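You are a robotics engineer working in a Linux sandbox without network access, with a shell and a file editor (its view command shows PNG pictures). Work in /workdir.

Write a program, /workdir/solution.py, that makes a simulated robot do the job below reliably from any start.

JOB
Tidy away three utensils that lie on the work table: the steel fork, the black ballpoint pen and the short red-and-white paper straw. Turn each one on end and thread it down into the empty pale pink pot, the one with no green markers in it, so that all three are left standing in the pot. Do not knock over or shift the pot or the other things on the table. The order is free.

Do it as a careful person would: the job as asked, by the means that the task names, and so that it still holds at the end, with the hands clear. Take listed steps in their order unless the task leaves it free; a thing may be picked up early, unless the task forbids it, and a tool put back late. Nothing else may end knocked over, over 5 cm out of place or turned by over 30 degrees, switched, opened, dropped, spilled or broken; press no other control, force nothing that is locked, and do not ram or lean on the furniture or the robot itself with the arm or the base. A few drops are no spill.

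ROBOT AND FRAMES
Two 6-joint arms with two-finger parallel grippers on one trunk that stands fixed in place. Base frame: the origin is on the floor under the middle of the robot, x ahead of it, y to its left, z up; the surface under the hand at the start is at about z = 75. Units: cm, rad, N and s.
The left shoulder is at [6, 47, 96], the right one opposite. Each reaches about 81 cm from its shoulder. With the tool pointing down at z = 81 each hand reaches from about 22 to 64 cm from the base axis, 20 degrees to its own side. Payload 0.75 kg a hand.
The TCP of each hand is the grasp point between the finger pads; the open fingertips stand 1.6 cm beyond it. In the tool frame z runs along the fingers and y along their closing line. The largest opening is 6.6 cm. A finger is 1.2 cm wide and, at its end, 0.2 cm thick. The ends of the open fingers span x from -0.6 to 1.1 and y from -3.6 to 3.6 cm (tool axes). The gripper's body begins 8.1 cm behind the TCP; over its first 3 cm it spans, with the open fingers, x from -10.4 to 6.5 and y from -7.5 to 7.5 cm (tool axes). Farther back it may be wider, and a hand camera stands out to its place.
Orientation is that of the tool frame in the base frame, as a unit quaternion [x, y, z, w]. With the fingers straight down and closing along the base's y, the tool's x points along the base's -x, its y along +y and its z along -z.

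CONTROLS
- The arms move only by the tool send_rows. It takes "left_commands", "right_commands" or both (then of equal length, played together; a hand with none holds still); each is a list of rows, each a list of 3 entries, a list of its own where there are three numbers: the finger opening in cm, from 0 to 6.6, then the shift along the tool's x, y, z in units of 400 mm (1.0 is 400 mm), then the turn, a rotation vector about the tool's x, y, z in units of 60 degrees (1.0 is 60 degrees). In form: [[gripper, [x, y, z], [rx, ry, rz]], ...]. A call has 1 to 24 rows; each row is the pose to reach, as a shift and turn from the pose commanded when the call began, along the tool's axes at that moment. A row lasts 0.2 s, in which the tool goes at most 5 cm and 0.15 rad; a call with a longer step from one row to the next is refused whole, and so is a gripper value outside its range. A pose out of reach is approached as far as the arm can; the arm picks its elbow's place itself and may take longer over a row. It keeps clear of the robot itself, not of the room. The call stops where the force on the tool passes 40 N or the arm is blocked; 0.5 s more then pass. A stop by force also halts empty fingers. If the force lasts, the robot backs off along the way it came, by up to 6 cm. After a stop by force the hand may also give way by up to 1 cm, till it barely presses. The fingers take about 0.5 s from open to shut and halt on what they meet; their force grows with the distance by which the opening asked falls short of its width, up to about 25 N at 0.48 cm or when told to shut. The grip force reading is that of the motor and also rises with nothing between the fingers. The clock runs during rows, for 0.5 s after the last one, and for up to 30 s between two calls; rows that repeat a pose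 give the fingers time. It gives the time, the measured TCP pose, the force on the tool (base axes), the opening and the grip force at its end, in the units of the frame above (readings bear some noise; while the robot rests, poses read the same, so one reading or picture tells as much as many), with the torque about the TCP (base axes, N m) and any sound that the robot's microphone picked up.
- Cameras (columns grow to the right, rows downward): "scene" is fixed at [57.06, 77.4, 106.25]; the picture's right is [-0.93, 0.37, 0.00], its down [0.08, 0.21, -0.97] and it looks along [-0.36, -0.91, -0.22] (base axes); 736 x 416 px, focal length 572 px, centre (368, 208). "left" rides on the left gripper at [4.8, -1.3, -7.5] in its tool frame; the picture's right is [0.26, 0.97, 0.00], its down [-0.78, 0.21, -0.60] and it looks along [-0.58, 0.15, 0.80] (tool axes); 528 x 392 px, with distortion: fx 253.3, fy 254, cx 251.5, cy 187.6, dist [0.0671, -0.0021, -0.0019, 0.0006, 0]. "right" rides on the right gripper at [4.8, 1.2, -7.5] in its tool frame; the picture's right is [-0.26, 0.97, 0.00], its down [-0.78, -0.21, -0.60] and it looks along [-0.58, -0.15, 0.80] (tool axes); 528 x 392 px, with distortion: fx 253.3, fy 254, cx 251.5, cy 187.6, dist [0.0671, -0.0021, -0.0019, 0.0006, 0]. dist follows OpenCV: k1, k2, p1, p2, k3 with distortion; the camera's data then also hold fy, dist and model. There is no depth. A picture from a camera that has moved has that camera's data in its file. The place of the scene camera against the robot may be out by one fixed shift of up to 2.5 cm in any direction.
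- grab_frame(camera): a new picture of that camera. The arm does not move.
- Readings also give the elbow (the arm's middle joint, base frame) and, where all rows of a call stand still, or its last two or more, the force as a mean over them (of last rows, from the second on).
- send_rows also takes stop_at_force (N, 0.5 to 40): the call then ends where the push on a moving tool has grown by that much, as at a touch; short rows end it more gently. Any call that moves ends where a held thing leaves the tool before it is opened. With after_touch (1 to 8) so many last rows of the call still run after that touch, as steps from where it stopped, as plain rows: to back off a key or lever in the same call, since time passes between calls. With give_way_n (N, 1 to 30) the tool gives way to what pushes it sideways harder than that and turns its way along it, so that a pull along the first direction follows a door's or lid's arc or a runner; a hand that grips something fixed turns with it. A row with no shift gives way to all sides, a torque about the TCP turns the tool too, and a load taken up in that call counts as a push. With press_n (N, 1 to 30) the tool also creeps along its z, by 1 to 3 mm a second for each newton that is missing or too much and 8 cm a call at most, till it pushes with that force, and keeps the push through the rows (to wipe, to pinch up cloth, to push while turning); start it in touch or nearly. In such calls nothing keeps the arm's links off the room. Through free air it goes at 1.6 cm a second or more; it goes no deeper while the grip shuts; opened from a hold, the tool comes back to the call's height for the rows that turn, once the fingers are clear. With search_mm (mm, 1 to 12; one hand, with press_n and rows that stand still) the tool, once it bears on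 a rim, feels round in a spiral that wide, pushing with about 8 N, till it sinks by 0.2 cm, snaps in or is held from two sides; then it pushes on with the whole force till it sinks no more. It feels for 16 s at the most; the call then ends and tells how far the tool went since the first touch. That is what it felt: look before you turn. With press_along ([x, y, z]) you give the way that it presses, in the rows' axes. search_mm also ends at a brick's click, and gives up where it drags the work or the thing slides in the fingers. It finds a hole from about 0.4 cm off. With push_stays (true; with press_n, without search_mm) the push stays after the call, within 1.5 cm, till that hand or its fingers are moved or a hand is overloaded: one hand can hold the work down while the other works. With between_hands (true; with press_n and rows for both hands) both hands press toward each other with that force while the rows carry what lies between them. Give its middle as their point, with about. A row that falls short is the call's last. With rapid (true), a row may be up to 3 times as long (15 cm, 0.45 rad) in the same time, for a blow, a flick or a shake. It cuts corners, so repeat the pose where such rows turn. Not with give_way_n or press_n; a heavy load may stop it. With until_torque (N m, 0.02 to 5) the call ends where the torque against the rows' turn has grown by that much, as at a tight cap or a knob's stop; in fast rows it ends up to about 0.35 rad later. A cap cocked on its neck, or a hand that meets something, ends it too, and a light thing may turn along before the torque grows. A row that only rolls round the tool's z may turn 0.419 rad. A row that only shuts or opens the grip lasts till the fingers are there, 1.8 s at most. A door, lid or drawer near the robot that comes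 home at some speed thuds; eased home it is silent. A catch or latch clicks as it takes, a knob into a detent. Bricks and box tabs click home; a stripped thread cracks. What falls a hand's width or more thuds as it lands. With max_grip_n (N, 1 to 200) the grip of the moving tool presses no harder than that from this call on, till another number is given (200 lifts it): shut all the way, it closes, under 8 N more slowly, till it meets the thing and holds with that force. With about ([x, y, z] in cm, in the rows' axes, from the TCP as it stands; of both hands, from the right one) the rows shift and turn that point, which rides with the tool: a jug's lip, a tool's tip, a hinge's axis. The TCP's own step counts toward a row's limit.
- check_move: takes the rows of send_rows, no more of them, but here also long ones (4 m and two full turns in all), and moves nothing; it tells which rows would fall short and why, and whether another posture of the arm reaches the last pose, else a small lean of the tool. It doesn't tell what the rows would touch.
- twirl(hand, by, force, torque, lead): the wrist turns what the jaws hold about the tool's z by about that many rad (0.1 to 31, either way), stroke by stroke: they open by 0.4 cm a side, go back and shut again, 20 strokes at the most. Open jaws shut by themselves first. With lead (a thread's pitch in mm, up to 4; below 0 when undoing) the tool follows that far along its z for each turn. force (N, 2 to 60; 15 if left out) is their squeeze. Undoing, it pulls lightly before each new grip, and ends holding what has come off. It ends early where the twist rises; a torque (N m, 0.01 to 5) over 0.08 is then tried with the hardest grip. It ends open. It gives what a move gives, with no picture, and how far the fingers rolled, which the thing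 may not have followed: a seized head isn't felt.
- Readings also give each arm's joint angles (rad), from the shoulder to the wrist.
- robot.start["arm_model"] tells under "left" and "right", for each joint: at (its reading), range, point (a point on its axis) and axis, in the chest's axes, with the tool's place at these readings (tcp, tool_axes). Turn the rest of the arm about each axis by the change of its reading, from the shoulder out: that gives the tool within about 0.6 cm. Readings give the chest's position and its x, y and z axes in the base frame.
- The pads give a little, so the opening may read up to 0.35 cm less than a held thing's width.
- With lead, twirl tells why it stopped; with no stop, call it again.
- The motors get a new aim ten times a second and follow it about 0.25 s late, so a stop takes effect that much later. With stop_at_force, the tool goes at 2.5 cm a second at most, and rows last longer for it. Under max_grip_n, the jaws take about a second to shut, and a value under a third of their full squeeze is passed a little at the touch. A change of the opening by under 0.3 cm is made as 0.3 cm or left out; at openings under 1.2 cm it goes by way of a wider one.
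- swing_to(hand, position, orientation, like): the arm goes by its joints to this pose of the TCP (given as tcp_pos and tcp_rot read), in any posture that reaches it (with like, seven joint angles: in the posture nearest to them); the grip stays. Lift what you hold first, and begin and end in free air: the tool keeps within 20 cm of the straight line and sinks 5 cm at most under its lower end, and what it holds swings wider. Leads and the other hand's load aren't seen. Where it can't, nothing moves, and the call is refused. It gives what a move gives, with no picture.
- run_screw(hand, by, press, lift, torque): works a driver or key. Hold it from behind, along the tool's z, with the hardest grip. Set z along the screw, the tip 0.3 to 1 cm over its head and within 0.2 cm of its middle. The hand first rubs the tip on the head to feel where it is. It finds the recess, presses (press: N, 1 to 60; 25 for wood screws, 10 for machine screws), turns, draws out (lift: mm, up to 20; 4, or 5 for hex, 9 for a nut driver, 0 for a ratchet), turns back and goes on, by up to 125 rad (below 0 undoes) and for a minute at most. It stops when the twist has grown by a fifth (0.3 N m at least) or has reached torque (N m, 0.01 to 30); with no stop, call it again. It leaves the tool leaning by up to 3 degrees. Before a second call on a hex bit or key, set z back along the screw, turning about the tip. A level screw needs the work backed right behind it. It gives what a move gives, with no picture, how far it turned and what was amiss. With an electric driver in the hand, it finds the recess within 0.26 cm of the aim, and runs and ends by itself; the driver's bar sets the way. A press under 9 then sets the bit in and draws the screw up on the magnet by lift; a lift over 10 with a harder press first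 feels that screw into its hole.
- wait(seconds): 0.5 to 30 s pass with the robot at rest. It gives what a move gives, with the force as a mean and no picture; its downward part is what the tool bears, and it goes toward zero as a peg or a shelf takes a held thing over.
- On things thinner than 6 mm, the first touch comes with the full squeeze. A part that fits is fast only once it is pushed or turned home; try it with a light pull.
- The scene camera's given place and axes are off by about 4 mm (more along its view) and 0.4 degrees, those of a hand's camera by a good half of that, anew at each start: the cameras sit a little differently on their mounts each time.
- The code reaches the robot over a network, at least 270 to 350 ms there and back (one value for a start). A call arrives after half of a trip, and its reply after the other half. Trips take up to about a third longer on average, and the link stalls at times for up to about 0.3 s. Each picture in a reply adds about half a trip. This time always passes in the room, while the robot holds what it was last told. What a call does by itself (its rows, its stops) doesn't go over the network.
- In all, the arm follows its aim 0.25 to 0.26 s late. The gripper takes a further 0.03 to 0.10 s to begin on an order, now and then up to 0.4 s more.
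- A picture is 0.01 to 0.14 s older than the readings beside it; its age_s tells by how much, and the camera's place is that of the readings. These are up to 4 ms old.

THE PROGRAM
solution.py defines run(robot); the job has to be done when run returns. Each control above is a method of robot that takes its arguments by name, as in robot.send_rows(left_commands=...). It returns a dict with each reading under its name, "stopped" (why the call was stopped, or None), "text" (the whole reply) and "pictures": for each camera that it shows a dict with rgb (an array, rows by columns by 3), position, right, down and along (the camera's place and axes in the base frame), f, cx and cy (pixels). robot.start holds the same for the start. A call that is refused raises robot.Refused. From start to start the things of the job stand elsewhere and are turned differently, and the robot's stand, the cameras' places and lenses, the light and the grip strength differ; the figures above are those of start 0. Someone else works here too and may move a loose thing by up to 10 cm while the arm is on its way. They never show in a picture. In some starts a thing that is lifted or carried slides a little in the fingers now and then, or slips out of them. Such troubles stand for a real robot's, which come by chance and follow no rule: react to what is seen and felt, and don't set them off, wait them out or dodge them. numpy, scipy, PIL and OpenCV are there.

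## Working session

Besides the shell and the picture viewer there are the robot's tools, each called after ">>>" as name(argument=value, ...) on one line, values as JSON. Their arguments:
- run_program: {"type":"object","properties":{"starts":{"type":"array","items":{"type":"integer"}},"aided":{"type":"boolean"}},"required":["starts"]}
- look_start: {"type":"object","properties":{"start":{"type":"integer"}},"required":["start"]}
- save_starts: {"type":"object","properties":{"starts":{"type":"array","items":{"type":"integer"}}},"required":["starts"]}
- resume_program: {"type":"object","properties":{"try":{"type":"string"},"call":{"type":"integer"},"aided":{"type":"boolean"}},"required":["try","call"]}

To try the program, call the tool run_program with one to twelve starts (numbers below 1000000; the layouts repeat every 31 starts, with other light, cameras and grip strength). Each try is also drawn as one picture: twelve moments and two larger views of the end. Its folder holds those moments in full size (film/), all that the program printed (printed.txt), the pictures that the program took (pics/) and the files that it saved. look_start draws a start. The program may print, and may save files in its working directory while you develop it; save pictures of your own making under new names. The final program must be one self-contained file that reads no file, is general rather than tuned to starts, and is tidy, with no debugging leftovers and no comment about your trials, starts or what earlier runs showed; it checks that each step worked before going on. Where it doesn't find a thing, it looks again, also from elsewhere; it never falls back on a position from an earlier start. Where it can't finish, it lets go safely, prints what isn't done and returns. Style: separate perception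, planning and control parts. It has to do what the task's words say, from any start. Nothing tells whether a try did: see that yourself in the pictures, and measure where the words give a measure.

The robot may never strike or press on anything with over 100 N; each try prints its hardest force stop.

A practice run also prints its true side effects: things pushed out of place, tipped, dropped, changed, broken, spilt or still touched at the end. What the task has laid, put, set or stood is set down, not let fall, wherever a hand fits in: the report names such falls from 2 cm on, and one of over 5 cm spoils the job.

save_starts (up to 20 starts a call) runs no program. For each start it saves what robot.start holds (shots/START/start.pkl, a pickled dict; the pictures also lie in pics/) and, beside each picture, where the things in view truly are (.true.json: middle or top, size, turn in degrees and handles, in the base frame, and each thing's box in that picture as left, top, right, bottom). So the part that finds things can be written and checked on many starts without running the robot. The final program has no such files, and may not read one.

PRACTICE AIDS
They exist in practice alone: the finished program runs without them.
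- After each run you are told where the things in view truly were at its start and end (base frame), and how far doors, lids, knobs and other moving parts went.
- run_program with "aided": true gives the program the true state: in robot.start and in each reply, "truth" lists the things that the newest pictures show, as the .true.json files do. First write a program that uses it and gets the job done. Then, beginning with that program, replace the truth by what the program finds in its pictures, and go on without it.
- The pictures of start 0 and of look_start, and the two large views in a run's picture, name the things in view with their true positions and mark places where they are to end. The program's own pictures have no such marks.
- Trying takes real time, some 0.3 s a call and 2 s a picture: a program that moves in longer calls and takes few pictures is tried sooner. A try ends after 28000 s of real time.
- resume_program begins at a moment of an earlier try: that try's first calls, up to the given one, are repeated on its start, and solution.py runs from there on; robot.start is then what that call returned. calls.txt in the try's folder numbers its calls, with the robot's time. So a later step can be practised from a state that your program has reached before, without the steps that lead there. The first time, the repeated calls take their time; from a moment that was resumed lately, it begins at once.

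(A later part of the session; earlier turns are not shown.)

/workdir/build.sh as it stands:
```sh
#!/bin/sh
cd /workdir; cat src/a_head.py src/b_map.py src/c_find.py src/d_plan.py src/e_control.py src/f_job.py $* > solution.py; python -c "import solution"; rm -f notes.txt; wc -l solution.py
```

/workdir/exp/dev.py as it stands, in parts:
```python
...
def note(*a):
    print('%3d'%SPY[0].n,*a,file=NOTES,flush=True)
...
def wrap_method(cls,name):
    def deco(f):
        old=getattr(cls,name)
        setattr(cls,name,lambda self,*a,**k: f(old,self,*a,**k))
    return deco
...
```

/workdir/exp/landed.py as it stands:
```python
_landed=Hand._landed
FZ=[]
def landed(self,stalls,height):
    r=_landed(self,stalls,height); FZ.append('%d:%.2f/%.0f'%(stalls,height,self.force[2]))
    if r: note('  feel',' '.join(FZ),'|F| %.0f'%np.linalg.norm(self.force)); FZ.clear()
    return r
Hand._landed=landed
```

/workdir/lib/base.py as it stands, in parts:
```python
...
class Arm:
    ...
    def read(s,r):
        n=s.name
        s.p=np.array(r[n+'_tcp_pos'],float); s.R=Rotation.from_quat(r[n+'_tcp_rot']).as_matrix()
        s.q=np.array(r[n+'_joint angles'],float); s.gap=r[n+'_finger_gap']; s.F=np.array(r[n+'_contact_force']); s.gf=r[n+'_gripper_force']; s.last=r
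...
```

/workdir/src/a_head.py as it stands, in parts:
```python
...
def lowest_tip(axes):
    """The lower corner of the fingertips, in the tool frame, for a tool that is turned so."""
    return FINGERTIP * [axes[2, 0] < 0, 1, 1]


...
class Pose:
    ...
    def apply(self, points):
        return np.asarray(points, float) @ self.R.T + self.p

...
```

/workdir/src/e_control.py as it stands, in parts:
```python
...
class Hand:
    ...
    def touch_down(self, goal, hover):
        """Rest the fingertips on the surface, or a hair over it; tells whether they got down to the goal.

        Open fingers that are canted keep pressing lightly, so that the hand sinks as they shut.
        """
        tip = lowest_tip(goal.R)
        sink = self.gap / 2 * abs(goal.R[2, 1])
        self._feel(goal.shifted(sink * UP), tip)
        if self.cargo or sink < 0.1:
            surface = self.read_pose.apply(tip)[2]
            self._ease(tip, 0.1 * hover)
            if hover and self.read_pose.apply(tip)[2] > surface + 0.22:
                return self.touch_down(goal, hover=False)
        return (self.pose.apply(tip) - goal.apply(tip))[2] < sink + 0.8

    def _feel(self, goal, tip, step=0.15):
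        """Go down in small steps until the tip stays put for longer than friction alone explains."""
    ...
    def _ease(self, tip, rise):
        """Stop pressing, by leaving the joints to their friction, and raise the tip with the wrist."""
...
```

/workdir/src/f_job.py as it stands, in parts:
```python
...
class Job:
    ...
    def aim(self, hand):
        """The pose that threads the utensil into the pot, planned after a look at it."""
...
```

```bash
cd /workdir && cat src/d_plan.py
```

```text
# ============================================================================
# Planning
# ============================================================================

def box_points(xs, ys, zs, spacing=1.5):
    return np.array(list(itertools.product(
        *(np.linspace(low, high, math.ceil((high - low) / spacing) + 1) for low, high in (xs, ys, zs)))))


BODY = np.vstack([box_points((-3.0, 3.0), (-7.5, 7.5), (-10.5, -7.5)),        # rail
                  box_points((3.5, 6.5), (-2.8, 2.8), (-10.5, -7.2)),         # camera
                  box_points((-10.4, -4.4), (-2.8, 2.8), (-14.0, -8.1), 3),   # block opposite
                  box_points((-3.5, 3.5), (-3.5, 3.5), (-23.0, -13.0), 3.5)])  # wrist
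SKEWS = np.radians([0, -10, 10, -20, 20, -30, 30, -40, 40])
CANTS = np.radians([0, -8, 8, -15, 15, -21, 21])


@functools.lru_cache(maxsize=None)
def finger_points(gap):
    """Points on both fingers and between them, in the tool frame."""
    hulls = finger_hulls(gap)
    edges = np.vstack([np.linspace(hulls[0][:4], hulls[0][4:], 7).reshape(-1, 3), hulls[2], hulls[4]])
    return np.vstack([edges * [1, share, 1] for share in (1, 0.4, -0.4, -1)])


def shortfall(value, wanted):
    return max(0.0, 1 - value / wanted) ** 2


@dataclass
class Scene:
    """What is known of the table."""
    pot: np.ndarray = None                          # middle of the rim
    lying: dict = field(default_factory=dict)       # rods by kind
    standing: dict = field(default_factory=dict)
    clutter: np.ndarray = None                      # over TableMap.AREA: where there is no bare table
    elbow_room: np.ndarray = None                   # and the distance to what may be tall

    def set_clutter(self, covered, tall):
        """Take in the clutter masks, without the utensils, the pot and its shadow."""
        x, y = TableMap.AREA.mesh()
        tall = tall & (np.hypot(x - self.pot[0], y - self.pot[1]) > 13)
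        for rod in self.lying.values():
            tall &= rod.distance(np.dstack([x, y, np.full_like(x, SURFACE_Z)])) > 2.5
        self.clutter = covered
        self.elbow_room = cv2.distanceTransform(np.uint8(~tall), cv2.DIST_L2, 5) * TableMap.AREA.cell

    def clearance(self, points, ignore=None):
        """Least distance from points to the robot's stand, the pot and the utensils."""
        nearest = np.hypot(np.maximum(points[:, 0] - PLINTH_FRONT_X, 0),
                           np.maximum(points[:, 2] - PLINTH_TOP_Z, 0))
        for x, y, radius in COLUMNS:
            nearest = np.minimum(nearest, np.hypot(points[:, 0] - x, points[:, 1] - y) - radius)
        if self.pot is not None:
            radius = np.hypot(*(points - self.pot)[:, :2].T)
            across = np.maximum(np.maximum(radius - POT_RADIUS, POT_BORE - radius), 0)
            nearest = np.minimum(nearest, np.hypot(across, np.maximum(points[:, 2] - POT_RIM_Z, 0)))
        for rod in [*self.lying.values(), *self.standing.values()]:
            if rod.kind != ignore:
                nearest = np.minimum(nearest, rod.distance(points) - rod.kind.radius)
        return nearest.min()

    def hides(self, rod, eye):
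        """Whether other things cover much of a lying rod's place, seen from a point."""
        return np.mean([self.clearance(np.linspace(point, eye, 40), rod.kind) < 0.8 for point in rod.points()]) > 0.3

    def hand_clearance(self, pose, gap, ignore=None):
        body = pose.apply(BODY)
        if np.any(self.covered(body) & (body[:, 2] < CLUTTER_Z + 0.6)):
            return 0.0
        return min(self.clearance(np.vstack([body, pose.apply(finger_points(gap))]), ignore),
                   body[:, 2].min() - TABLE_Z)

    def covered(self, points):
        if self.clutter is None:
            return np.zeros(len(points), bool)
        return TableMap.AREA.lookup(self.clutter, points)

    def room(self, points):
        """Least distance from points to whatever may be tall."""
        if self.elbow_room is None:
            return math.inf
        return np.hypot(TableMap.AREA.lookup(self.elbow_room, points), np.maximum(points[:, 2] - TALL_Z, 0)).min()

    def crowding(self, pose):
        """The cost of having the hand's body low over other things, or close to tall ones."""
        body = pose.apply(BODY)
        overhang = np.mean(self.covered(body) * np.clip((TABLE_Z + 18 - body[:, 2]) / 12, 0, 1))
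        return 6 * overhang + 20 * shortfall(self.room(body), 5.0)

    def move_pot(self, centre):
        """Put the pot, with what stands in it, where it is seen."""
        self.standing = {kind: rod.shifted(centre - self.pot) for kind, rod in self.standing.items()}
        self.pot = centre

    def summit(self):
        """Height of the pot with what stands in it."""
        return max([POT_RIM_Z] + [rod.head[2] for rod in self.standing.values()])


@dataclass
class Move:
    """A pose for one hand, the utensil's place in that hand, and how awkward it is."""
    side: str
    pose: Pose
    cargo: Rod
    cost: float


class Planner:
    EMPTY_FLOOR = TABLE_Z + 18      # lowest point of an empty hand on its way
    LADEN_FLOOR = TABLE_Z + 11      # and of a hand with its utensil
    FOOT_GAP = 0.9                  # between foot and pot floor when the fingers open
    SHIFT_COST = 7.0                # of laying a utensil somewhere else first
    SHIFT_LEANS = (-30, -20, -10, 0, 5, 10, 20, 30, 40)

    def __init__(self, table, scene):
        self.table, self.scene = table, scene

    def slack(self, side, *poses):
        arm = self.table.arms[side]
        return min(arm.slack(self.table.readings(side, pose)) for pose in poses)

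    def outward(self, side, point):
        return azimuth(point - self.table.arms[side].shoulder)

    def within_reach(self, side, pose):
        """The pose, drawn toward the shoulder if it lies too far out."""
        arm = self.table.arms[side]
        for _ in range(30):
            if arm.stretch(pose) > 1.5:
                break
            pose = pose.shifted(-heading(self.outward(side, pose.p - arm.hand * pose.R[:, 2])))
        return pose

    # ---- grasps ----

    def grasp(self, side, rod, lean, hold=None, backward=False, skew=0.0, cant=0.0):
        """Fingertips on the surface astride a lying rod, leaning toward its foot.

        With a skew the fingers stand askew to the rod and turn it as they close; with a cant
        the hand is tipped about the rod's axis.
        """
        kind = rod.kind
        hold = hold or kind.hold
        along = azimuth(rod.footward)
        spot = rod.foot - hold * heading(along) - kind.rise(0) * UP
        axes = tool_axes(along + skew + math.pi * backward, lean, cant)
        pose = Pose(spot - axes @ lowest_tip(axes), axes)
        foot = spot + hold * heading(along + skew) + kind.rise(0) * UP
        cargo = Rod(kind, foot, foot + kind.length * unit(spot + kind.rise(hold) * UP - foot))
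        cost = self._stance_cost(side, pose, kind)
        if skew:                                    # the swinging rod may shove the pot
            pot = np.r_[self.scene.pot[:2], rod.foot[2]]
            cost += 4 * kind.stiffness * max(0, min(rod.distance(pot), POT_RADIUS + 2) - cargo.distance(pot))
        return Move(side, pose, cargo.carried_by(pose.inverse()), cost)

    def _twists(self, rod):
        """The skews and cants to choose from for a lying rod, as (cost, skew, cant); the cheapest first.

        Fingers that turn a rod also press it down, so a card beneath it may turn along.
        """
        kind = rod.kind
        drag = 12 * self.scene.covered(rod.points()).mean() ** 2
        return sorted((1.5 * bool(skew) + kind.stiffness * (skew / rad(15)) ** 2 + drag * abs(skew) / rad(10)
                       + 4 * bool(cant) + (cant / rad(8)) ** 2, skew, cant)
                      for skew, cant in itertools.product(SKEWS, CANTS if kind.reversible else CANTS[:1]))

    def _ranked(self, rod, styles):
        """Yields the possible grasps of a rod with their styles, the cheapest first.

        A style is a cost followed by the leading arguments of `grasp`.
        """
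        twists, pool = self._twists(rod), []
        for (toll, skew, cant), (bound, *_) in zip(twists, twists[1:] + [(math.inf,)]):
            for cost, *style in styles:
                grasp = self.grasp(*style, skew=skew, cant=cant)
                grasp.cost += cost + toll
                if grasp.cost < math.inf:
                    pool.append((grasp, style))
            pool.sort(key=lambda entry: entry[0].cost)
            while pool and pool[0][0].cost < bound:
                yield pool.pop(0)

    def lift(self, pose, cargo):
        """Poses that raise a grasped rod, drawing it out from under the plinth first."""
        rod = cargo.carried_by(pose)
        under = PLINTH_FRONT_X + 1.5 - min(rod.foot[0], rod.head[0])
        if under <= 0:
            return [pose.shifted(3 * UP)]
        out = under * heading(0)
        return [pose.shifted(0.4 * UP), pose.shifted(out + 0.4 * UP), pose.shifted(out + 3 * UP)]

    def _stance_cost(self, side, pose, kind):
        slack = self.slack(side, pose, pose.shifted(4 * UP))
        clearance = self.scene.hand_clearance(pose, kind.opening, ignore=kind) if slack > 0.01 else 0
        if clearance < 0.6:
            return math.inf
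        return 14 * shortfall(clearance, 3.5) + 4 * shortfall(slack, 0.3) + self.scene.crowding(pose)

    def pick(self, rod):
        """The grasp that is best together with the insertion it leads to; its cost is that of both."""
        rods = [rod, rod.reversed()] if rod.kind.reversible else [rod]
        styles = [(((lean - 35) / 20) ** 2, side, way, rad(lean))
                  for side, way, lean in itertools.product(SIDES, rods, range(40, 4, -5))]
        best, onward = None, {}
        for grasp, (side, _, lean) in self._ranked(rod, styles):
            if best and grasp.cost >= best.cost:
                break
            if (side, lean) not in onward:
                onward[side, lean] = self.insertion(side, grasp.cargo)
            if onward[side, lean]:
                grasp.cost += onward[side, lean].cost
                best = grasp if not best or grasp.cost < best.cost else best
        return best

    def fetch(self, rod):
        """The grasp to make, with a set-down pose if the rod has to be laid elsewhere first; or None."""
        grasp = self.pick(rod)
        if grasp is None or grasp.cost > self.SHIFT_COST + 4:
            shift = self.shift(rod)
            if shift and (grasp is None or shift[0].cost < grasp.cost):
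                return shift
        return grasp and (grasp, None)

    def shift(self, rod):
        """A grasp and a set-down that bring the rod to a better place, or None."""
        kind = rod.kind
        holds = (0.5, 0.3, 0.7) if kind.reversible else (kind.hold / kind.length, 0.42, 0.3)
        usual = {side: self.insertion(side, self.grasp(side, rod, rad(35)).cargo) for side in SIDES}
        usual = {side: move.cost for side, move in usual.items() if move}
        best = None
        for side in SIDES if usual else ():
            styles = [(((lean - 10) / 40) ** 2 + 4 * abs(hold - holds[0]),
                       side, rod, rad(lean), hold * kind.length, backward)
                      for lean, hold, backward in itertools.product(self.SHIFT_LEANS, holds, (False, True))]
            grasp, style = next(self._ranked(rod, styles), (None, None))
            for cost, place in self._free_places(rod) if grasp else ():
                cost += grasp.cost + self.SHIFT_COST
                if best and cost + min(usual.values()) >= best[0].cost:
                    break
                set_down = self.grasp(side, place, *style[2:])
                cost += set_down.cost
                if cost < math.inf:
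                    cost += min(self.grasp(other, place, rad(35)).cost + usual[other] for other in usual)
                if cost < (best[0].cost if best else math.inf):
                    best = replace(grasp, cost=cost), set_down.pose
        return best

    def _free_places(self, rod):
        """Places on the bare table between the arms for a rod, as (cost, rod), the nearest first."""
        kind, places = rod.kind, []
        for dx, dy, turn in itertools.product(range(-24, 25, 4), range(-36, 37, 4), range(-180, 180, 30)):
            place = Rod.lying(kind, rod.middle + (dx, dy, 0), azimuth(-rod.footward) + rad(turn))
            places.append((math.hypot(dx, dy) / 12 + abs(turn) / 120, place))
        for cost, place in sorted(places, key=lambda entry: entry[0]):
            points = place.points()
            if (np.abs(points[:, 1]).max() < COLUMNS[1][1] and not self.scene.covered(points).any()
                    and self.scene.clearance(points, ignore=kind) > 4 and self.scene.room(points) > 8):
                yield cost, place

    # ---- insertions ----

    def insertion(self, side, cargo):
        """The best pose with the utensil threaded into the pot, or None.

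        The fingers lean toward the pot from its side; the utensil's head leans away from them.
        """
        scene, kind = self.scene, cargo.kind
        down = cargo.footward
        crook = math.atan2(-down[0], down[2])
        depth = POT_RIM_Z - POT_FLOOR_Z
        best = None
        for turn, tilt in itertools.product(np.radians(sorted(range(-180, 180, 15), key=abs)),
                                            np.radians([16, 10, 22, 28])):
            lean = crook - tilt
            if not 0 <= lean <= rad(60):
                continue
            axes = tool_axes(turn + math.pi, -lean)
            slant = axes @ down
            centred = scene.pot + slant * (depth - self.FOOT_GAP) / -slant[2] * [0.5, 0.5, 1]
            middle = Pose(centred - axes @ cargo.foot, axes)
            base_cost = (((tilt - rad(16)) / rad(10)) ** 2 + (max(0, lean - rad(42)) / rad(10)) ** 2
                         + (turn / rad(70)) ** 2)
            if best and base_cost >= best.cost:
                continue
            outside = self.hover(middle, cargo), self.standoff(side, middle, cargo)
            slack = self.slack(side, middle, *outside)
            if slack < 0.03 or min(scene.hand_clearance(pose, 1.0, kind) for pose in outside) < 2:
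                continue
            base_cost += 4 * shortfall(slack, 0.3)
            for ahead, aside in itertools.product((0, -0.6, 0.6), (0, -0.7, 0.7, -1.4, 1.4)):
                pose = middle.shifted(ahead * heading(turn) + aside * heading(turn + math.pi / 2))
                rod = cargo.carried_by(pose)
                inside = np.linspace(rod.foot, rod.foot - slant * depth / -slant[2], 10)
                to_wall = POT_BORE - kind.radius - np.hypot(*(inside - scene.pot)[:, :2].T).max()
                to_others = min([other.distance(rod.points(20)[2:]).min() - other.kind.radius - kind.radius
                                 for other in scene.standing.values()], default=9.0)
                cost = base_cost + 8 * shortfall(to_wall, 1.8) + 3 * shortfall(to_others, 1.0)
                if to_wall < 0.3 or (best and cost >= best.cost):
                    continue
                clearance = scene.hand_clearance(pose, kind.release, ignore=kind)
                cost += 10 * shortfall(clearance, 1.6) + scene.crowding(pose)
                if clearance > 0.1 and (not best or cost < best.cost):
                    best = Move(side, pose, cargo, cost)
        return best

    def hover(self, pose, cargo, height=None):
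        """The pose drawn back along the utensil until its foot is at that height, or over everything."""
        rod = cargo.carried_by(pose)
        height = height or self.scene.summit() + 1.8
        return pose.shifted(rod.footward * (height - rod.foot[2]) / rod.footward[2])

    def standoff(self, side, pose, cargo, target=None):
        """Near the pot, from where the camera sees its place, or another target, beside the utensil."""
        target = self.scene.pot if target is None else target
        axes = tool_axes(azimuth(pose.R[:, 2]) + math.pi, -rad(25))
        eye = self.table.mount(side).p
        sight = axes @ (np.array([1.6, math.copysign(3.5, eye[1]), 1.6]) - eye)
        height = self.scene.summit() + 2.5 + (axes @ (eye - cargo.foot))[2]
        return Pose(target + sight * (height - POT_RIM_Z) / sight[2] - axes @ eye, axes)

    # ---- looks and routes ----

    def look(self, side, point, facing, tilts=(15, 30, 45, 55), distances=(22, 26, 31)):
        """A pose from which the camera sees the point between the open fingertips, or None."""
        mount = self.table.mount(side)
        sight = unit(FINGERTIP - mount.p)
        dip = math.atan2(-sight[0], sight[2])
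        for swing, tilt, distance in itertools.product((0, -20, 20, -45, 45, -90, 90, 180), tilts, distances):
            axes = tool_axes(facing + rad(swing), rad(tilt) - dip)
            pose = Pose(point - axes @ (mount.p + distance * sight), axes)
            if (self.slack(side, pose) > 0.08 and self.lowest(pose) > TABLE_Z + 6
                    and self.scene.hand_clearance(pose, OPEN) > 3):
                return pose
        return None

    @staticmethod
    def outline(pose, cargo=None):
        parts = [BODY, finger_points(1.0), cargo.points()] if cargo else [BODY, finger_points(OPEN)]
        return pose.apply(np.vstack(parts))

    def lowest(self, pose, cargo=None):
        return self.outline(pose, cargo)[:, 2].min()

    def clear_above(self, side, pose, cargo=None):
        """The pose raised until hand and utensil are over the pot and all in it."""
        return self.within_reach(side, pose.shifted(max(0, self.scene.summit() + 2 - self.lowest(pose, cargo)) * UP))

    def route(self, side, begin, goal, cargo=None, floor=None):
        """Joint stops that lead up from one pose, across, and down to another."""
        floor = floor or (self.LADEN_FLOOR if cargo else self.EMPTY_FLOOR)
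        for extra in range(0, 19, 3):
            tops = [self.within_reach(side, pose.shifted(max(0, floor + extra - self.lowest(pose, cargo)) * UP))
                    for pose in (begin, goal)]
            ends = [self.table.readings(side, pose) for pose in tops]
            outlines = [self.outline(self.table.true_pose(side, q), cargo) for q in np.linspace(*ends, 25)]
            if all(points[:, 2].min() > floor - 1.5 and min(self.scene.clearance(points), self.scene.room(points)) > 1.8
                   for points in outlines):
                break
        rise = [begin.toward(tops[0], share) for share in (0.25, 0.5, 0.75, 1)]
        fall = [tops[1].toward(goal, share) for share in (0, 0.25, 0.5, 0.75, 1)]
        return [self.table.readings(side, pose) for pose in rise + fall]
```

```bash
cd /workdir && cat > exp/closing.py <<'EOF'


# ---- forces while closing ----
CLOSING=[False]
@wrap_method(Hand,'_send')
def _(old,self,poses,**k):
    try: old(self,poses,**k)
    finally:
        if CLOSING[0]:
            tip=lowest_tip(self.read_pose.R)
            note('    close','open %.2f gap %.2f'%(self.opening,self.gap),'F',self.force,'|F| %.0f'%np.linalg.norm(self.force),'tcp',self.read_pose.p,'aim-read',poses[-1].p-self.read_pose.p)
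@wrap_method(Hand,'clasp')
def _(old,self,cargo,source):
    note('    before','gap %.2f'%self.gap,'F',self.force,'|F| %.0f'%np.linalg.norm(self.force),'tcp',self.read_pose.p,'aim-read',self.aim.p-self.read_pose.p,'q',self.q)
    CLOSING[0]=True
    try: return old(self,cargo,source)
    finally: CLOSING[0]=False
EOF
./build.sh exp/dev.py exp/landed.py exp/closing.py
```

```text
1980 solution.py
```

>>> run_program(starts=[469])

```text
start 469: the program ran to its end; ended at 551 s after 294 calls; force stops 4, the hardest at 46 N; side effects: none; picture: runs/071_start469/film.png
truly, at the start (base frame, cm): fork middle [45.1, -8.5, 75.8], turned 0.0 degrees; pot top [28.4, 0.6, 75.7], turned 109.0 degrees; ballpoint pen middle [35.6, 34.3, 75.4], turned 178.0 degrees; paper straw middle [60.4, 12.4, 75.6], turned 64.0 degrees; pen pot middle [28.4, 0.6, 79.4], turned 109.0 degrees; used glove middle [54.1, 24.8, 76.4]; scent menu middle [57.0, 24.7, 75.1], turned -88.0 degrees; ink pad middle [51.0, 52.5, 75.8], turned -90.0 degrees; record card middle [54.8, -3.6, 75.1], turned -88.0 degrees; metal sheet middle [58.3, 17.4, 75.0], turned -89.0 degrees; scent menu middle [59.0, 12.0, 75.1], turned -91.0 degrees; instruction card middle [58.5, 11.3, 75.2], turned -90.0 degrees; mixing glass middle [74.1, 24.6, 83.2], turned -90.0 degrees; rubber stamp middle [44.5, 63.5, 78.9], turned -90.0 degrees
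truly, at the end (base frame, cm): fork middle [30.7, 1.7, 82.9], turned -161.0 degrees; pot top [28.4, 0.6, 75.7], turned 109.0 degrees; ballpoint pen middle [29.7, -0.8, 82.4], turned -80.0 degrees; paper straw middle [28.8, -0.2, 80.3], turned -94.0 degrees; rubber stamp middle [44.5, 63.5, 78.9], turned -90.0 degrees; ink pad middle [51.0, 52.5, 75.8], turned -90.0 degrees; dial middle [47.0, 72.5, 79.8], turned to 0.0 degrees (shut 0.0, open 355.0); kitchen timer middle [47.0, 72.5, 76.7], turned -90.0 degrees; gift card middle [56.0, 64.5, 75.0], turned -86.0 degrees
truly, parts that move: dial turns from 0 (shut) to 355 (open) degrees: 0 at the start, 0 to 0 on the way, 0 at the end; spray button slides from 0 (shut) to 4 (open) mm: -0 at the start, -0 to -0 on the way, -0 at the end
pen: the left arm was stopped: stopped in row 1 (left hand): the force on the tool passed its limit at 41 N (the readings are from after the stop); the commanded pose is now the measured one
pen: the left arm was stopped: stopped in row 1 (left hand): the force on the tool passed its limit at 46 N (the readings are from after the stop); the commanded pose is now the measured one
pen: the left arm was stopped: stopped in row 1 (left hand): the force on the tool passed its limit at 40 N (the readings are from after the stop); the commanded pose is now the measured one
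pen: the left arm was stopped: stopped in row 1 (left hand): the force on the tool passed its limit at 40 N (the readings are from after the stop); the commanded pose is now the measured one
All three stand in the pot.
```

```bash
cd /workdir && cp keep/solution_v8.py solution.py; grep -E "grasp|feel|touch|before|close|STOPPED|lay" runs/071_start469/notes.txt | cut -c1-260
```

```text
 40 grasp straw  left lean 23 cant 21 skew -0 cost 19.5
 55   feel 0:0.70/5 0:0.61/5 1:0.62/5 2:0.52/4 0:0.09/5 1:0.11/4 2:0.11/5 0:-0.05/5 0:-0.09/6 1:-0.09/6 2:-0.14/10 3:-0.16/8 |F| 9
 55   touch [-0.14  0.01 -0.05 -0.38  0.   -0.04 -0.15 -0.12 -0.02 -0.01] ease [ 0.06 -0.02  0.02] F [-2.4, 1.8, 8.0] miss [ 0.43 -0.24  0.38]
 55     before gap 2.98 F [-2.4  1.8  8. ] |F| 9 tcp [61.67 15.74 77.07] aim-read [ 0.14 -0.1   0.13] q [ 0.37  1.13  0.75  0.54  1.04 -1.95]
 56     close open 2.33 gap 2.34 F [ 4.4 -1.2  7. ] |F| 8 tcp [61.73 15.71 76.93] aim-read [ 0.08 -0.07  0.15]
 57     close open 1.67 gap 1.66 F [-23.5   9.3   8.8] |F| 27 tcp [61.72 15.76 76.8 ] aim-read [ 0.09 -0.12  0.16]
 58     close open 1.00 gap 0.90 F [ 0.9 -1.2  5.8] |F| 6 tcp [61.72 15.73 76.69] aim-read [ 0.09 -0.09  0.15]
 59     close open 0.00 gap 0.70 F [-20.    6.9   9.4] |F| 23 tcp [61.73 15.72 76.65] aim-read [ 0.08 -0.08  0.19]
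 59   closed 0.7
 75 grasp pen  left lean 35 cant 0 skew 0 cost 3.4
 90   feel 0:0.85/8 0:0.73/9 0:0.57/7 0:0.42/8 0:0.25/8 0:0.18/9 0:0.00/9 0:-0.20/9 0:-0.39/12 1:-0.36/19 2:-0.39/26 |F| 30
 91   touch [-0.14 -0.15 -0.16 -0.14 -0.14 -0.17 -0.15 -0.19 -0.01  0.  ] back [-0.01 -0.   -0.01] F [-9.2, -0.4, 10.0] miss [ 0.45 -0.21 -0.38]
 91     before gap 3.08 F [-9.2 -0.4 10. ] |F| 14 tcp [35.67 33.43 77.31] aim-read [ 0.41 -0.24  0.43] q [ 0.64  0.34  2.6  -2.36  0.51  2.97]
 92 send_rows STOPPED stopped in row 1 (left hand): the force on the tool passed its limit at 41 N (the readings are from after the stop); the commanded pose is now the measured one
 92     close open 0.00 gap 0.98 F [ 2.3 -2.1  1.4] |F| 3 tcp [35.8  34.05 77.35] aim-read [ 0.28 -0.86  0.39]
 94 lay [34.53 34.07 76.9 ]
109   feel 0:0.88/7 0:0.67/8 0:0.60/8 0:0.40/9 0:0.22/8 0:0.06/9 0:-0.08/9 0:-0.22/8 0:-0.29/8 1:-0.32/12 2:-0.33/19 3:-0.32/21 |F| 24
110   touch [-0.18 -0.08 -0.19 -0.18 -0.15 -0.13 -0.16 -0.09 -0.05  0.01  0.  ] back [-0.01  0.01 -0.02] F [-8.3, 3.0, 2.7] miss [ 0.49 -0.36 -0.39]
114 grasp pen  left lean 35 cant 0 skew 0 cost 3.1
130   feel 0:0.83/6 0:0.72/5 0:0.52/9 0:0.44/8 0:0.24/8 0:0.17/9 0:0.02/9 0:-0.13/8 0:-0.28/8 1:-0.32/11 2:-0.39/22 3:-0.35/26 |F| 30
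131   touch [-0.12 -0.17 -0.09 -0.18 -0.08 -0.18 -0.15 -0.15 -0.03 -0.01 -0.01] back [ 0.02  0.03 -0.02] F [-14.6, 2.0, 11.1] miss [ 0.55 -0.18 -0.38]
131     before gap 3.06 F [-14.6   2.   11.1] |F| 18 tcp [35.83 33.05 77.33] aim-read [ 0.41 -0.34  0.46] q [ 0.65  0.34  2.59 -2.33  0.51  2.95]
132 send_rows STOPPED stopped in row 1 (left hand): the force on the tool passed its limit at 46 N (the readings are from after the stop); the commanded pose is now the measured one
132     close open 0.00 gap 1.88 F [ 1.5 -1.4  0.7] |F| 2 tcp [35.93 33.77 77.39] aim-read [ 0.31 -1.06  0.4 ]
134 lay [34.57 33.67 76.9 ]
149   feel 0:0.85/9 0:0.75/8 0:0.56/6 0:0.47/8 0:0.33/8 0:0.28/8 0:0.12/8 0:-0.06/8 0:-0.16/8 0:-0.29/14 1:-0.29/17 2:-0.25/19 3:-0.33/18 |F| 20
150   touch [-0.07 -0.2  -0.09 -0.1  -0.1  -0.18 -0.12 -0.13 -0.09  0.   -0.01  0.  ] back [ 0.05 -0.09  0.03] F [0.5, 0.6, 2.0] miss [ 0.96 -0.3  -0.23]
154 grasp pen  left lean 35 cant 0 skew 0 cost 2.8
170   feel 0:0.94/9 0:0.74/7 0:0.64/9 0:0.40/8 0:0.19/8 0:0.08/8 0:0.02/7 0:-0.16/8 0:-0.31/8 1:-0.39/18 2:-0.35/23 3:-0.33/28 |F| 32
171   touch [-0.19 -0.18 -0.15 -0.2  -0.11 -0.11 -0.11 -0.19 -0.02  0.    0.  ] back [-0.01 -0.   -0.02] F [-9.8, -0.4, 11.5] miss [ 0.59 -0.4  -0.32]
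171     before gap 3.04 F [-9.8 -0.4 11.5] |F| 15 tcp [36.19 32.3  77.35] aim-read [ 0.37 -0.36  0.46] q [ 0.67  0.35  2.57 -2.31  0.5   2.94]
172 send_rows STOPPED stopped in row 1 (left hand): the force on the tool passed its limit at 40 N (the readings are from after the stop); the commanded pose is now the measured one
172     close open 0.00 gap 1.18 F [ 1.9 -1.7  1.9] |F| 3 tcp [36.31 32.94 77.39] aim-read [ 0.25 -1.    0.42]
174 lay [34.95 33.19 76.9 ]
188   feel 0:0.86/8 0:0.71/9 0:0.61/8 0:0.40/8 0:0.30/7 0:0.09/9 0:-0.00/8 0:-0.18/8 0:-0.31/9 1:-0.34/15 2:-0.34/22 3:-0.36/24 |F| 28
189   touch [-0.1  -0.12 -0.19 -0.09 -0.22 -0.07 -0.23 -0.08 -0.03 -0.02  0.  ] back [ 0.05 -0.04 -0.01] F [-3.9, 0.4, 2.6] miss [ 0.68 -0.3  -0.32]
193 grasp pen  left lean 35 cant 0 skew -0 cost 2.6
208   feel 0:0.86/9 0:0.72/8 0:0.49/8 0:0.41/8 0:0.25/7 0:0.09/10 0:-0.05/8 0:-0.23/10 0:-0.35/12 1:-0.34/17 2:-0.29/22 3:-0.34/24 |F| 27
209   touch [-0.12 -0.22 -0.09 -0.2  -0.1  -0.2  -0.17 -0.09  0.   -0.01  0.  ] back [-0.01  0.02 -0.01] F [-11.5, 2.2, 6.8] miss [ 0.55 -0.17 -0.34]
209     before gap 3.02 F [-11.5   2.2   6.8] |F| 14 tcp [36.31 32.26 77.33] aim-read [ 0.43 -0.34  0.49] q [ 0.67  0.35  2.56 -2.27  0.5   2.91]
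210 send_rows STOPPED stopped in row 1 (left hand): the force on the tool passed its limit at 40 N (the readings are from after the stop); the commanded pose is now the measured one
210     close open 0.00 gap 1.48 F [ 1.3 -0.2  1.6] |F| 2 tcp [36.46 32.8  77.4 ] aim-read [ 0.28 -0.88  0.42]
212 lay [35.08 32.88 76.9 ]
226   feel 0:0.83/8 0:0.72/8 0:0.55/8 0:0.42/8 0:0.27/8 0:0.11/8 0:0.03/9 0:-0.13/9 0:-0.30/8 1:-0.29/11 2:-0.32/18 3:-0.36/24 |F| 29
227   touch [-0.08 -0.19 -0.16 -0.09 -0.17 -0.12 -0.16 -0.15 -0.01 -0.01 -0.01] back [ 0.02 -0.01 -0.01] F [-6.4, 2.6, 1.6] miss [ 0.66 -0.38 -0.33]
231 grasp pen  left lean 35 cant 0 skew 0 cost 2.5
246   feel 0:0.81/7 0:0.70/9 0:0.61/9 0:0.33/8 0:0.29/8 0:0.16/8 0:-0.02/8 0:-0.14/9 0:-0.28/8 1:-0.37/15 2:-0.33/20 3:-0.32/28 |F| 32
247   touch [-0.1  -0.1  -0.23 -0.12 -0.1  -0.2  -0.09 -0.14 -0.02 -0.01 -0.02] back [-0.02  0.04 -0.01] F [-12.5, 5.9, 6.7] miss [ 0.49 -0.29 -0.33]
247     before gap 2.98 F [-12.5   5.9   6.7] |F| 15 tcp [36.41 31.74 77.34] aim-read [ 0.49 -0.48  0.55] q [ 0.69  0.35  2.54 -2.24  0.5   2.9 ]
248     close open 0.00 gap 0.76 F [-4.5  3.3  2.7] |F| 6 tcp [36.61 31.72 77.43] aim-read [ 0.29 -0.46  0.46]
248   closed 0.76
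264 grasp fork  right lean 30 cant 0 skew -0 cost 6.5
276   feel 0:0.49/5 0:0.41/5 0:0.16/5 0:-0.02/6 0:0.00/5 0:-0.26/5 1:-0.25/8 2:-0.34/11 3:-0.33/12 |F| 15
277   touch [-0.11 -0.19 -0.2  -0.07 -0.19 -0.02  0.    0.  ] back [0.03 0.09 0.04] F [-1.0, -1.9, 4.2] miss [-0.09  0.21 -0.25]
277     before gap 4.00 F [-1.  -1.9  4.2] |F| 5 tcp [45.23 -8.11 76.95] aim-read [0.27 0.42 0.84] q [ 0.93  0.78  1.48 -0.72  0.68  1.48]
278     close open 0.00 gap 0.80 F [-1.7 -2.8  3.9] |F| 5 tcp [45.25 -8.05 76.94] aim-read [0.25 0.36 0.85]
278   closed 0.8
```

```bash
cd /workdir && cat > lib/t57.py <<'EOF'
import glob,re,sys,numpy as np
rows=[]
for f in sorted(glob.glob('runs/*/notes.txt')):
    run=int(f.split('/')[1][:3])
    if run<40: continue
    L=open(f).read().split('\n'); g=None
    for i,l in enumerate(L):
        m=re.search(r'grasp (\w+).*?(left|right) lean (-?\d+) cant (-?\d+)',l)
        if m: g=m.groups()
        if ' lay ' in l: g=None
        m=re.search(r'touch \[(.*?)\] (ease|back) \[(.*?)\] F (\[.*?\]) miss \[(.*?)\]',l)
        if m and g:
            F=np.array(eval(m.group(4)))
            nxt=' '.join(L[i+1:i+7])
            c=re.search(r'closed (\S+)',nxt)
            stop='STOPPED' in ' '.join(L[i+1:i+3])
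            rows.append((f.split('/')[1],g,m.group(2),F,float(m.group(3).split()[2]),c and float(c[1]),stop))
print(len(rows))
for kind in ('straw','pen','fork'):
    for mode in ('ease','back'):
        R=[r for r in rows if r[1][0]==kind and r[2]==mode and r[1][3] in ('0','-0')]
        if R: print(kind,mode,len(R),'|F|',np.round(np.percentile([np.linalg.norm(r[3]) for r in R],[0,25,50,75,95,100]),1),'rise',np.round(np.percentile([r[4] for r in R],[0,25,50,75,95,100]),2),'gap',np.round(np.percentile([r[5] for r in R if r[5] is not None],[0,5,50,95,100]),2),'stops',sum(r[6] for r in R))
for r in rows:
    if r[6] or (np.linalg.norm(r[3])>11 and r[1][3] in ('0','-0')): print(r[0],r[1],r[2],r[3],r[5],r[6])
EOF
python lib/t57.py; grep -n "class Kind" -A62 src/a_head.py src/b_map.py src/c_find.py | cut -d- -f3- | head -100
```

```text
61
straw ease 11 |F| [ 3.1  4.6  5.4 12.  17.1 18. ] rise [0.   0.02 0.06 0.14 0.18 0.2 ] gap [0.64 0.64 0.66 0.68 0.69] stops 0
straw back 1 |F| [12.6 12.6 12.6 12.6 12.6 12.6] rise [0.01 0.01 0.01 0.01 0.01 0.01] gap [0.65 0.65 0.65 0.65 0.65] stops 0
pen back 21 |F| [ 4.5  9.7 13.5 15.4 18.4 18.8] rise [-0.02 -0.01  0.    0.01  0.02  0.02] gap [0.65 0.66 0.67 0.7  0.76] stops 4
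fork back 19 |F| [ 4.4  6.3  8.8 11.4 18.1 27.6] rise [-0.01 -0.01  0.    0.01  0.01  0.04] gap [0.73 0.74 0.78 0.97 2.44] stops 0
044_start133 ('straw', 'left', '35', '0') ease [-14.5   6.4   3.4] 0.65 False
044_start139 ('pen', 'left', '35', '0') back [-10.    1.9   7.8] 0.67 False
044_start139 ('fork', 'left', '35', '0') back [-8.1  7.6  4.7] 0.74 False
044_start142 ('straw', 'left', '35', '0') back [-9.2  7.4  4.3] 0.65 False
044_start142 ('straw', 'left', '35', '0') ease [-9.2  7.4  4.3] 0.65 False
044_start142 ('fork', 'right', '40', '0') back [-5.9 -8.1  5.1] 0.78 False
044_start146 ('pen', 'left', '30', '0') back [-10.    6.9  10.5] 0.67 False
044_start146 ('fork', 'right', '30', '0') back [-6.7 -8.4  5.3] 0.78 False
044_start30 ('pen', 'left', '30', '0') back [-7.8 11.2  4.7] 0.66 False
044_start30 ('fork', 'right', '35', '0') back [-4.8 -1.8 10.3] 0.75 False
060_start104 ('straw', 'left', '30', '0') ease [-9.6  4.1  4.8] 0.68 False
060_start104 ('pen', 'left', '40', '0') back [-12.5   6.8   6.9] 0.68 False
060_start314 ('pen', 'left', '35', '0') back [-8.6  3.6  6.1] 0.66 False
060_start408 ('straw', 'left', '15', '0') ease [-13.6  10.5   5.2] 0.66 False
060_start408 ('pen', 'left', '30', '0') back [-7.5 -2.1 12.3] 0.66 False
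060_start408 ('fork', 'left', '40', '0') back [-12.3  24.    6.1] 0.81 False
060_start66 ('straw', 'left', '23', '21') ease [-22.3   8.7   7.4] None True
061_start128 ('pen', 'left', '35', '0') back [-14.2   3.7   7. ] 0.65 False
061_start159 ('pen', 'left', '35', '0') back [-13.6   1.6  12.9] 0.67 False
061_start190 ('pen', 'left', '35', '0') back [-9.2  3.5  7.5] 0.67 False
061_start66 ('straw', 'left', '23', '21') ease [-20.6   7.8   6.2] 0.55 True
061_start66 ('fork', 'right', '35', '0') back [ -9.1 -11.2   9.1] 0.79 False
071_start469 ('pen', 'left', '35', '0') back [-9.2 -0.4 10. ] None True
071_start469 ('pen', 'left', '35', '0') back [-14.6   2.   11.1] None True
071_start469 ('pen', 'left', '35', '0') back [-9.8 -0.4 11.5] None True
071_start469 ('pen', 'left', '35', '0') back [-11.5   2.2   6.8] None True
071_start469 ('pen', 'left', '35', '0') back [-12.5   5.9   6.7] 0.76 False
src/a_head.py:40:class Kind:
    """A utensil's measures and the way it rests. Its foot is the end that goes into the pot.

    Kinds of one name are equal: they are the same utensil, resting on another side.
    """
    name: str
    profile: tuple          # (distance from the foot, half width, curl away from its axis)
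    rest: tuple             # height of the axis at the foot, and its slope
    hold: float             # from the foot to the grip
    gaps: tuple             # finger gaps that mean it is held, by its edges or its faces
    squeeze: float          # N
    opening: float          # finger gap for the approach
    stiffness: float        # reluctance to let the closing fingers turn it
    curl: tuple = (0, 0)    # the way it curls: to its left, and up

    def __eq__(self, other):
        return isinstance(other, Kind) and self.name == other.name

    def __hash__(self):
        return hash(self.name)

    @property
    def length(self):
        return self.profile[-1][0]

    @property
    def radius(self):
        """Half the width of the part that enters the pot."""
        return max(half for at, half, _ in self.profile if at < POT_RIM_Z - POT_FLOOR_Z)

    @property
    def reversible(self):
        return not any(self.curl)

    @property
    def on_edge(self):
        return self.curl[0] != 0

    @property
    def release(self):
        """Finger gap for letting go."""
        return round(2 * self.half_width(self.hold) + 1.85, 1)

    def half_width(self, at):
        return np.interp(at, *np.array(self.profile).T[:2])

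    def bow(self, at):
        return self.curl[0] * np.interp(at, *np.array(self.profile).T[::2])

    def rise(self, at):
        return self.rest[0] + self.rest[1] * at + self.curl[1] * np.interp(at, *np.array(self.profile).T[::2])


STRAW = Kind("straw", ((0, 0.35, 0), (10.2, 0.35, 0)),
             rest=(0.35, 0), hold=8.6, gaps=(0.3, 1.1), squeeze=8, opening=3.0, stiffness=1.0)
PEN = Kind("pen", ((0, 0.1, 0), (1.3, 0.4, 0), (12.5, 0.4, 0), (12.8, 0.46, 0), (15.5, 0.33, 0)),
           rest=(0.42, 0), hold=9.2, gaps=(0.3, 1.3), squeeze=200, opening=3.0, stiffness=1.5)
FORK = Kind("fork", ((0, 0.3, 0), (0.7, 0.6, 0), (1.7, 0.77, 0), (5, 0.55, 0), (8, 0.38, 0), (10, 0.33, 0),
                     (11, 0.65, 0), (12, 1.15, 0.04), (13, 1.3, 0.06), (15, 1.3, 0.2), (16.5, 1.17, 0.62),
                     (18.2, 1.0, 1.41)),
            rest=(0.15, 0.083), hold=9.0, gaps=(0.02, 2.9), squeeze=200, opening=4.0, stiffness=5.0, curl=(0, -1))
FALLEN_FORKS = (replace(FORK, rest=(0.1, 0), hold=16.3, opening=4.8, curl=(0, 1)),    # only the tines are off the table
                replace(FORK, rest=(0.7, 0.043), opening=4.8, curl=(1, 0)),
```

```bash
cd /workdir && python - <<'EOF'
p='src/e_control.py'; s=open(p).read()
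old="""                return self.touch_down(goal, hover=False)
        return"""
new="""                return self.touch_down(goal, hover=False)
            if not (hover or self.cargo) and np.linalg.norm(self.force) > self.LIGHT_PUSH:
                self._ease(tip, 0.05)       # a tip that still presses would drag as the fingers shut
        return"""
assert s.count(old)==1
open(p,'w').write(s.replace(old,new))
EOF
cat >> exp/closing.py <<'EOF'
@wrap_method(Hand,'_ease')
def _(old,self,tip,rise):
    z=self.read_pose.apply(tip); f=self.force; old(self,tip,rise)
    note('    eased',rise,'moved',self.read_pose.apply(tip)-z,'F',f,'->',self.force)
EOF
./build.sh exp/dev.py exp/landed.py exp/closing.py
```

```text
1986 solution.py
```

>>> run_program(starts=[469,408,159,146])

```text
start 469: the program ran to its end; ended at 369 s after 176 calls; force stops 1, the hardest at 45 N; side effects: none; picture: runs/072_start469/film.png
truly, at the start (base frame, cm): fork middle [45.1, -8.5, 75.8], turned 0.0 degrees; pot top [28.4, 0.6, 75.7], turned 109.0 degrees; ballpoint pen middle [35.6, 34.3, 75.4], turned 178.0 degrees; paper straw middle [60.4, 12.4, 75.6], turned 64.0 degrees; pen pot middle [28.4, 0.6, 79.4], turned 109.0 degrees; used glove middle [54.1, 24.8, 76.4]; scent menu middle [57.0, 24.7, 75.1], turned -88.0 degrees; ink pad middle [51.0, 52.5, 75.8], turned -90.0 degrees; record card middle [54.8, -3.6, 75.1], turned -88.0 degrees; metal sheet middle [58.3, 17.4, 75.0], turned -89.0 degrees; scent menu middle [59.0, 12.0, 75.1], turned -91.0 degrees; instruction card middle [58.5, 11.3, 75.2], turned -90.0 degrees; mixing glass middle [74.1, 24.6, 83.2], turned -90.0 degrees; rubber stamp middle [44.5, 63.5, 78.9], turned -90.0 degrees
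truly, at the end (base frame, cm): fork middle [29.9, 2.7, 82.9], turned -133.0 degrees; pot top [28.4, 0.6, 75.7], turned 109.0 degrees; ballpoint pen middle [30.3, 0.2, 82.4], turned -45.0 degrees; paper straw middle [28.7, -0.6, 80.5], turned -90.0 degrees; rubber stamp middle [44.5, 63.5, 78.9], turned -90.0 degrees; ink pad middle [51.0, 52.5, 75.8], turned -90.0 degrees; dial middle [47.0, 72.5, 79.8], turned to 0.0 degrees (shut 0.0, open 355.0); kitchen timer middle [47.0, 72.5, 76.7], turned -90.0 degrees; gift card middle [56.0, 64.5, 75.0], turned -86.0 degrees
truly, parts that move: dial turns from 0 (shut) to 355 (open) degrees: 0 at the start, 0 to 0 on the way, 0 at the end; spray button slides from 0 (shut) to 4 (open) mm: -0 at the start, -0 to -0 on the way, -0 at the end
pen: the left arm was stopped: stopped in row 1 (left hand): the force on the tool passed its limit at 45 N (the readings are from after the stop); the commanded pose is now the measured one
All three stand in the pot.

start 408: the program ran to its end; ended at 266 s after 128 calls; force stops 0; side effects: none; picture: runs/072_start408/film.png
truly, at the start (base frame, cm): fork middle [45.1, -3.5, 75.8], turned 0.0 degrees; pot top [37.9, 14.2, 75.7], turned 69.0 degrees; ballpoint pen middle [35.0, 41.1, 75.4], turned 9.0 degrees; paper straw middle [55.9, 16.1, 75.6], turned -165.0 degrees; pen pot middle [37.9, 14.2, 79.4], turned 69.0 degrees; used glove middle [54.1, 29.8, 76.4]; record card middle [54.8, 1.4, 75.1], turned -88.0 degrees; scent menu middle [57.0, 29.7, 75.1], turned -88.0 degrees; metal sheet middle [58.3, 22.4, 75.0], turned -89.0 degrees; jigger middle [67.3, -0.3, 79.3], turned -90.0 degrees; instruction card middle [58.5, 16.3, 75.2],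 turned -90.0 degrees; scent menu middle [59.0, 17.0, 75.1], turned -91.0 degrees; ink pad middle [51.0, 57.5, 75.8], turned -90.0 degrees; spray button middle [67.5, -24.4, 85.4], slid to -0.0 (shut 0.0, open 0.4); spray head middle [67.5, -24.4, 80.1], turned -50.0 degrees; mixing glass middle [74.1, 29.6, 83.2], turned -90.0 degrees
truly, at the end (base frame, cm): fork middle [40.5, 14.6, 83.2], turned 163.0 degrees; pot top [37.9, 14.2, 75.7], turned 69.0 degrees; ballpoint pen middle [39.4, 13.6, 82.2], turned 162.0 degrees; paper straw middle [38.8, 12.8, 80.6], turned -12.0 degrees; metal sheet middle [57.9, -58.8, 75.1], turned -93.0 degrees; used glove middle [54.5, 28.9, 76.4]
truly, parts that move: spray button slides from 0 (shut) to 4 (open) mm: -0 at the start, -0 to -0 on the way, -0 at the end; dial turns from 0 (shut) to 355 (open) degrees: 0 at the start, 0 to 0 on the way, 0 at the end
All three stand in the pot.

start 159: the program ran to its end; ended at 303 s after 136 calls; force stops 0; side effects: none; picture: runs/072_start159/film.png
truly, at the start (base frame, cm): fork middle [45.1, -8.5, 75.8], turned 0.0 degrees; pot top [28.4, 0.6, 75.7], turned 109.0 degrees; ballpoint pen middle [35.6, 34.3, 75.4], turned 178.0 degrees; paper straw middle [60.4, 12.4, 75.6], turned 64.0 degrees; pen pot middle [28.4, 0.6, 79.4], turned 109.0 degrees; used glove middle [54.1, 24.8, 76.4]; record card middle [54.8, -3.6, 75.1], turned -88.0 degrees; scent menu middle [57.0, 24.7, 75.1], turned -88.0 degrees; ink pad middle [51.0, 52.5, 75.8], turned -90.0 degrees; metal sheet middle [58.3, 17.4, 75.0], turned -89.0 degrees; scent menu middle [59.0, 12.0, 75.1], turned -91.0 degrees; instruction card middle [58.5, 11.3, 75.2], turned -90.0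 degrees; mixing glass middle [74.1, 24.6, 83.2], turned -90.0 degrees; jigger middle [67.3, -5.2, 79.3], turned -90.0 degrees; rubber stamp middle [44.5, 63.5, 78.9], turned -90.0 degrees; spray button middle [67.5, -29.4, 85.4], slid to -0.0 (shut 0.0, open 0.4)
truly, at the end (base frame, cm): fork middle [30.7, 1.8, 82.9], turned -158.0 degrees; pot top [28.4, 0.6, 75.7], turned 109.0 degrees; ballpoint pen middle [30.3, 0.3, 82.4], turned 21.0 degrees; paper straw middle [28.6, -1.3, 80.6], turned -136.0 degrees
truly, parts that move: spray button slides from 0 (shut) to 4 (open) mm: -0 at the start, -0 to -0 on the way, -0 at the end; dial turns from 0 (shut) to 355 (open) degrees: 0 at the start, 0 to 0 on the way, 0 at the end
All three stand in the pot.

start 146: the program ran to its end; ended at 272 s after 125 calls; force stops 0; side effects: none; picture: runs/072_start146/film.png
truly, at the start (base frame, cm): fork middle [45.1, -8.5, 75.8], turned 0.0 degrees; pot top [37.4, 11.2, 75.7], turned -112.0 degrees; ballpoint pen middle [27.3, 30.7, 75.4], turned -10.0 degrees; paper straw middle [62.5, 12.1, 75.6], turned 133.0 degrees; pen pot middle [37.4, 11.2, 79.4], turned -112.0 degrees; record card middle [54.8, -3.6, 75.1], turned -88.0 degrees; used glove middle [54.1, 24.8, 76.4]; scent menu middle [57.0, 24.7, 75.1], turned -88.0 degrees; instruction card middle [58.5, 11.3, 75.2], turned -90.0 degrees; metal sheet middle [58.3, 17.4, 75.0], turned -89.0 degrees; scent menu middle [59.0, 12.0, 75.1], turned -91.0 degrees; ink pad middle [51.0, 52.5, 75.8], turned -90.0 degrees; jigger middle [67.3, -5.2, 79.3], turned -90.0 degrees; mixing glass middle [74.1, 24.6, 83.2], turned -90.0 degrees; scent strip middle [68.2, 9.1, 75.2],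 turned 95.0 degrees; rubber stamp middle [44.5, 63.5, 78.9], turned -90.0 degrees
truly, at the end (base frame, cm): fork middle [37.1, 13.7, 82.9], turned -82.0 degrees; pot top [37.4, 11.2, 75.7], turned -112.0 degrees; ballpoint pen middle [38.9, 9.7, 82.5], turned -3.0 degrees; paper straw middle [38.0, 12.3, 80.3], turned -9.0 degrees; rubber stamp middle [44.5, 63.5, 78.9], turned -90.0 degrees; ink pad middle [51.0, 52.5, 75.8], turned -90.0 degrees; dial middle [47.0, 72.5, 79.8], turned to 0.0 degrees (shut 0.0, open 355.0); kitchen timer middle [47.0, 72.5, 76.7], turned -90.0 degrees; gift card middle [56.0, 64.5, 75.0], turned -86.0 degrees
truly, parts that move: dial turns from 0 (shut) to 355 (open) degrees: 0 at the start, 0 to 0 on the way, 0 at the end; spray button slides from 0 (shut) to 4 (open) mm: -0 at the start, -0 to -0 on the way, -0 at the end
All three stand in the pot.
```

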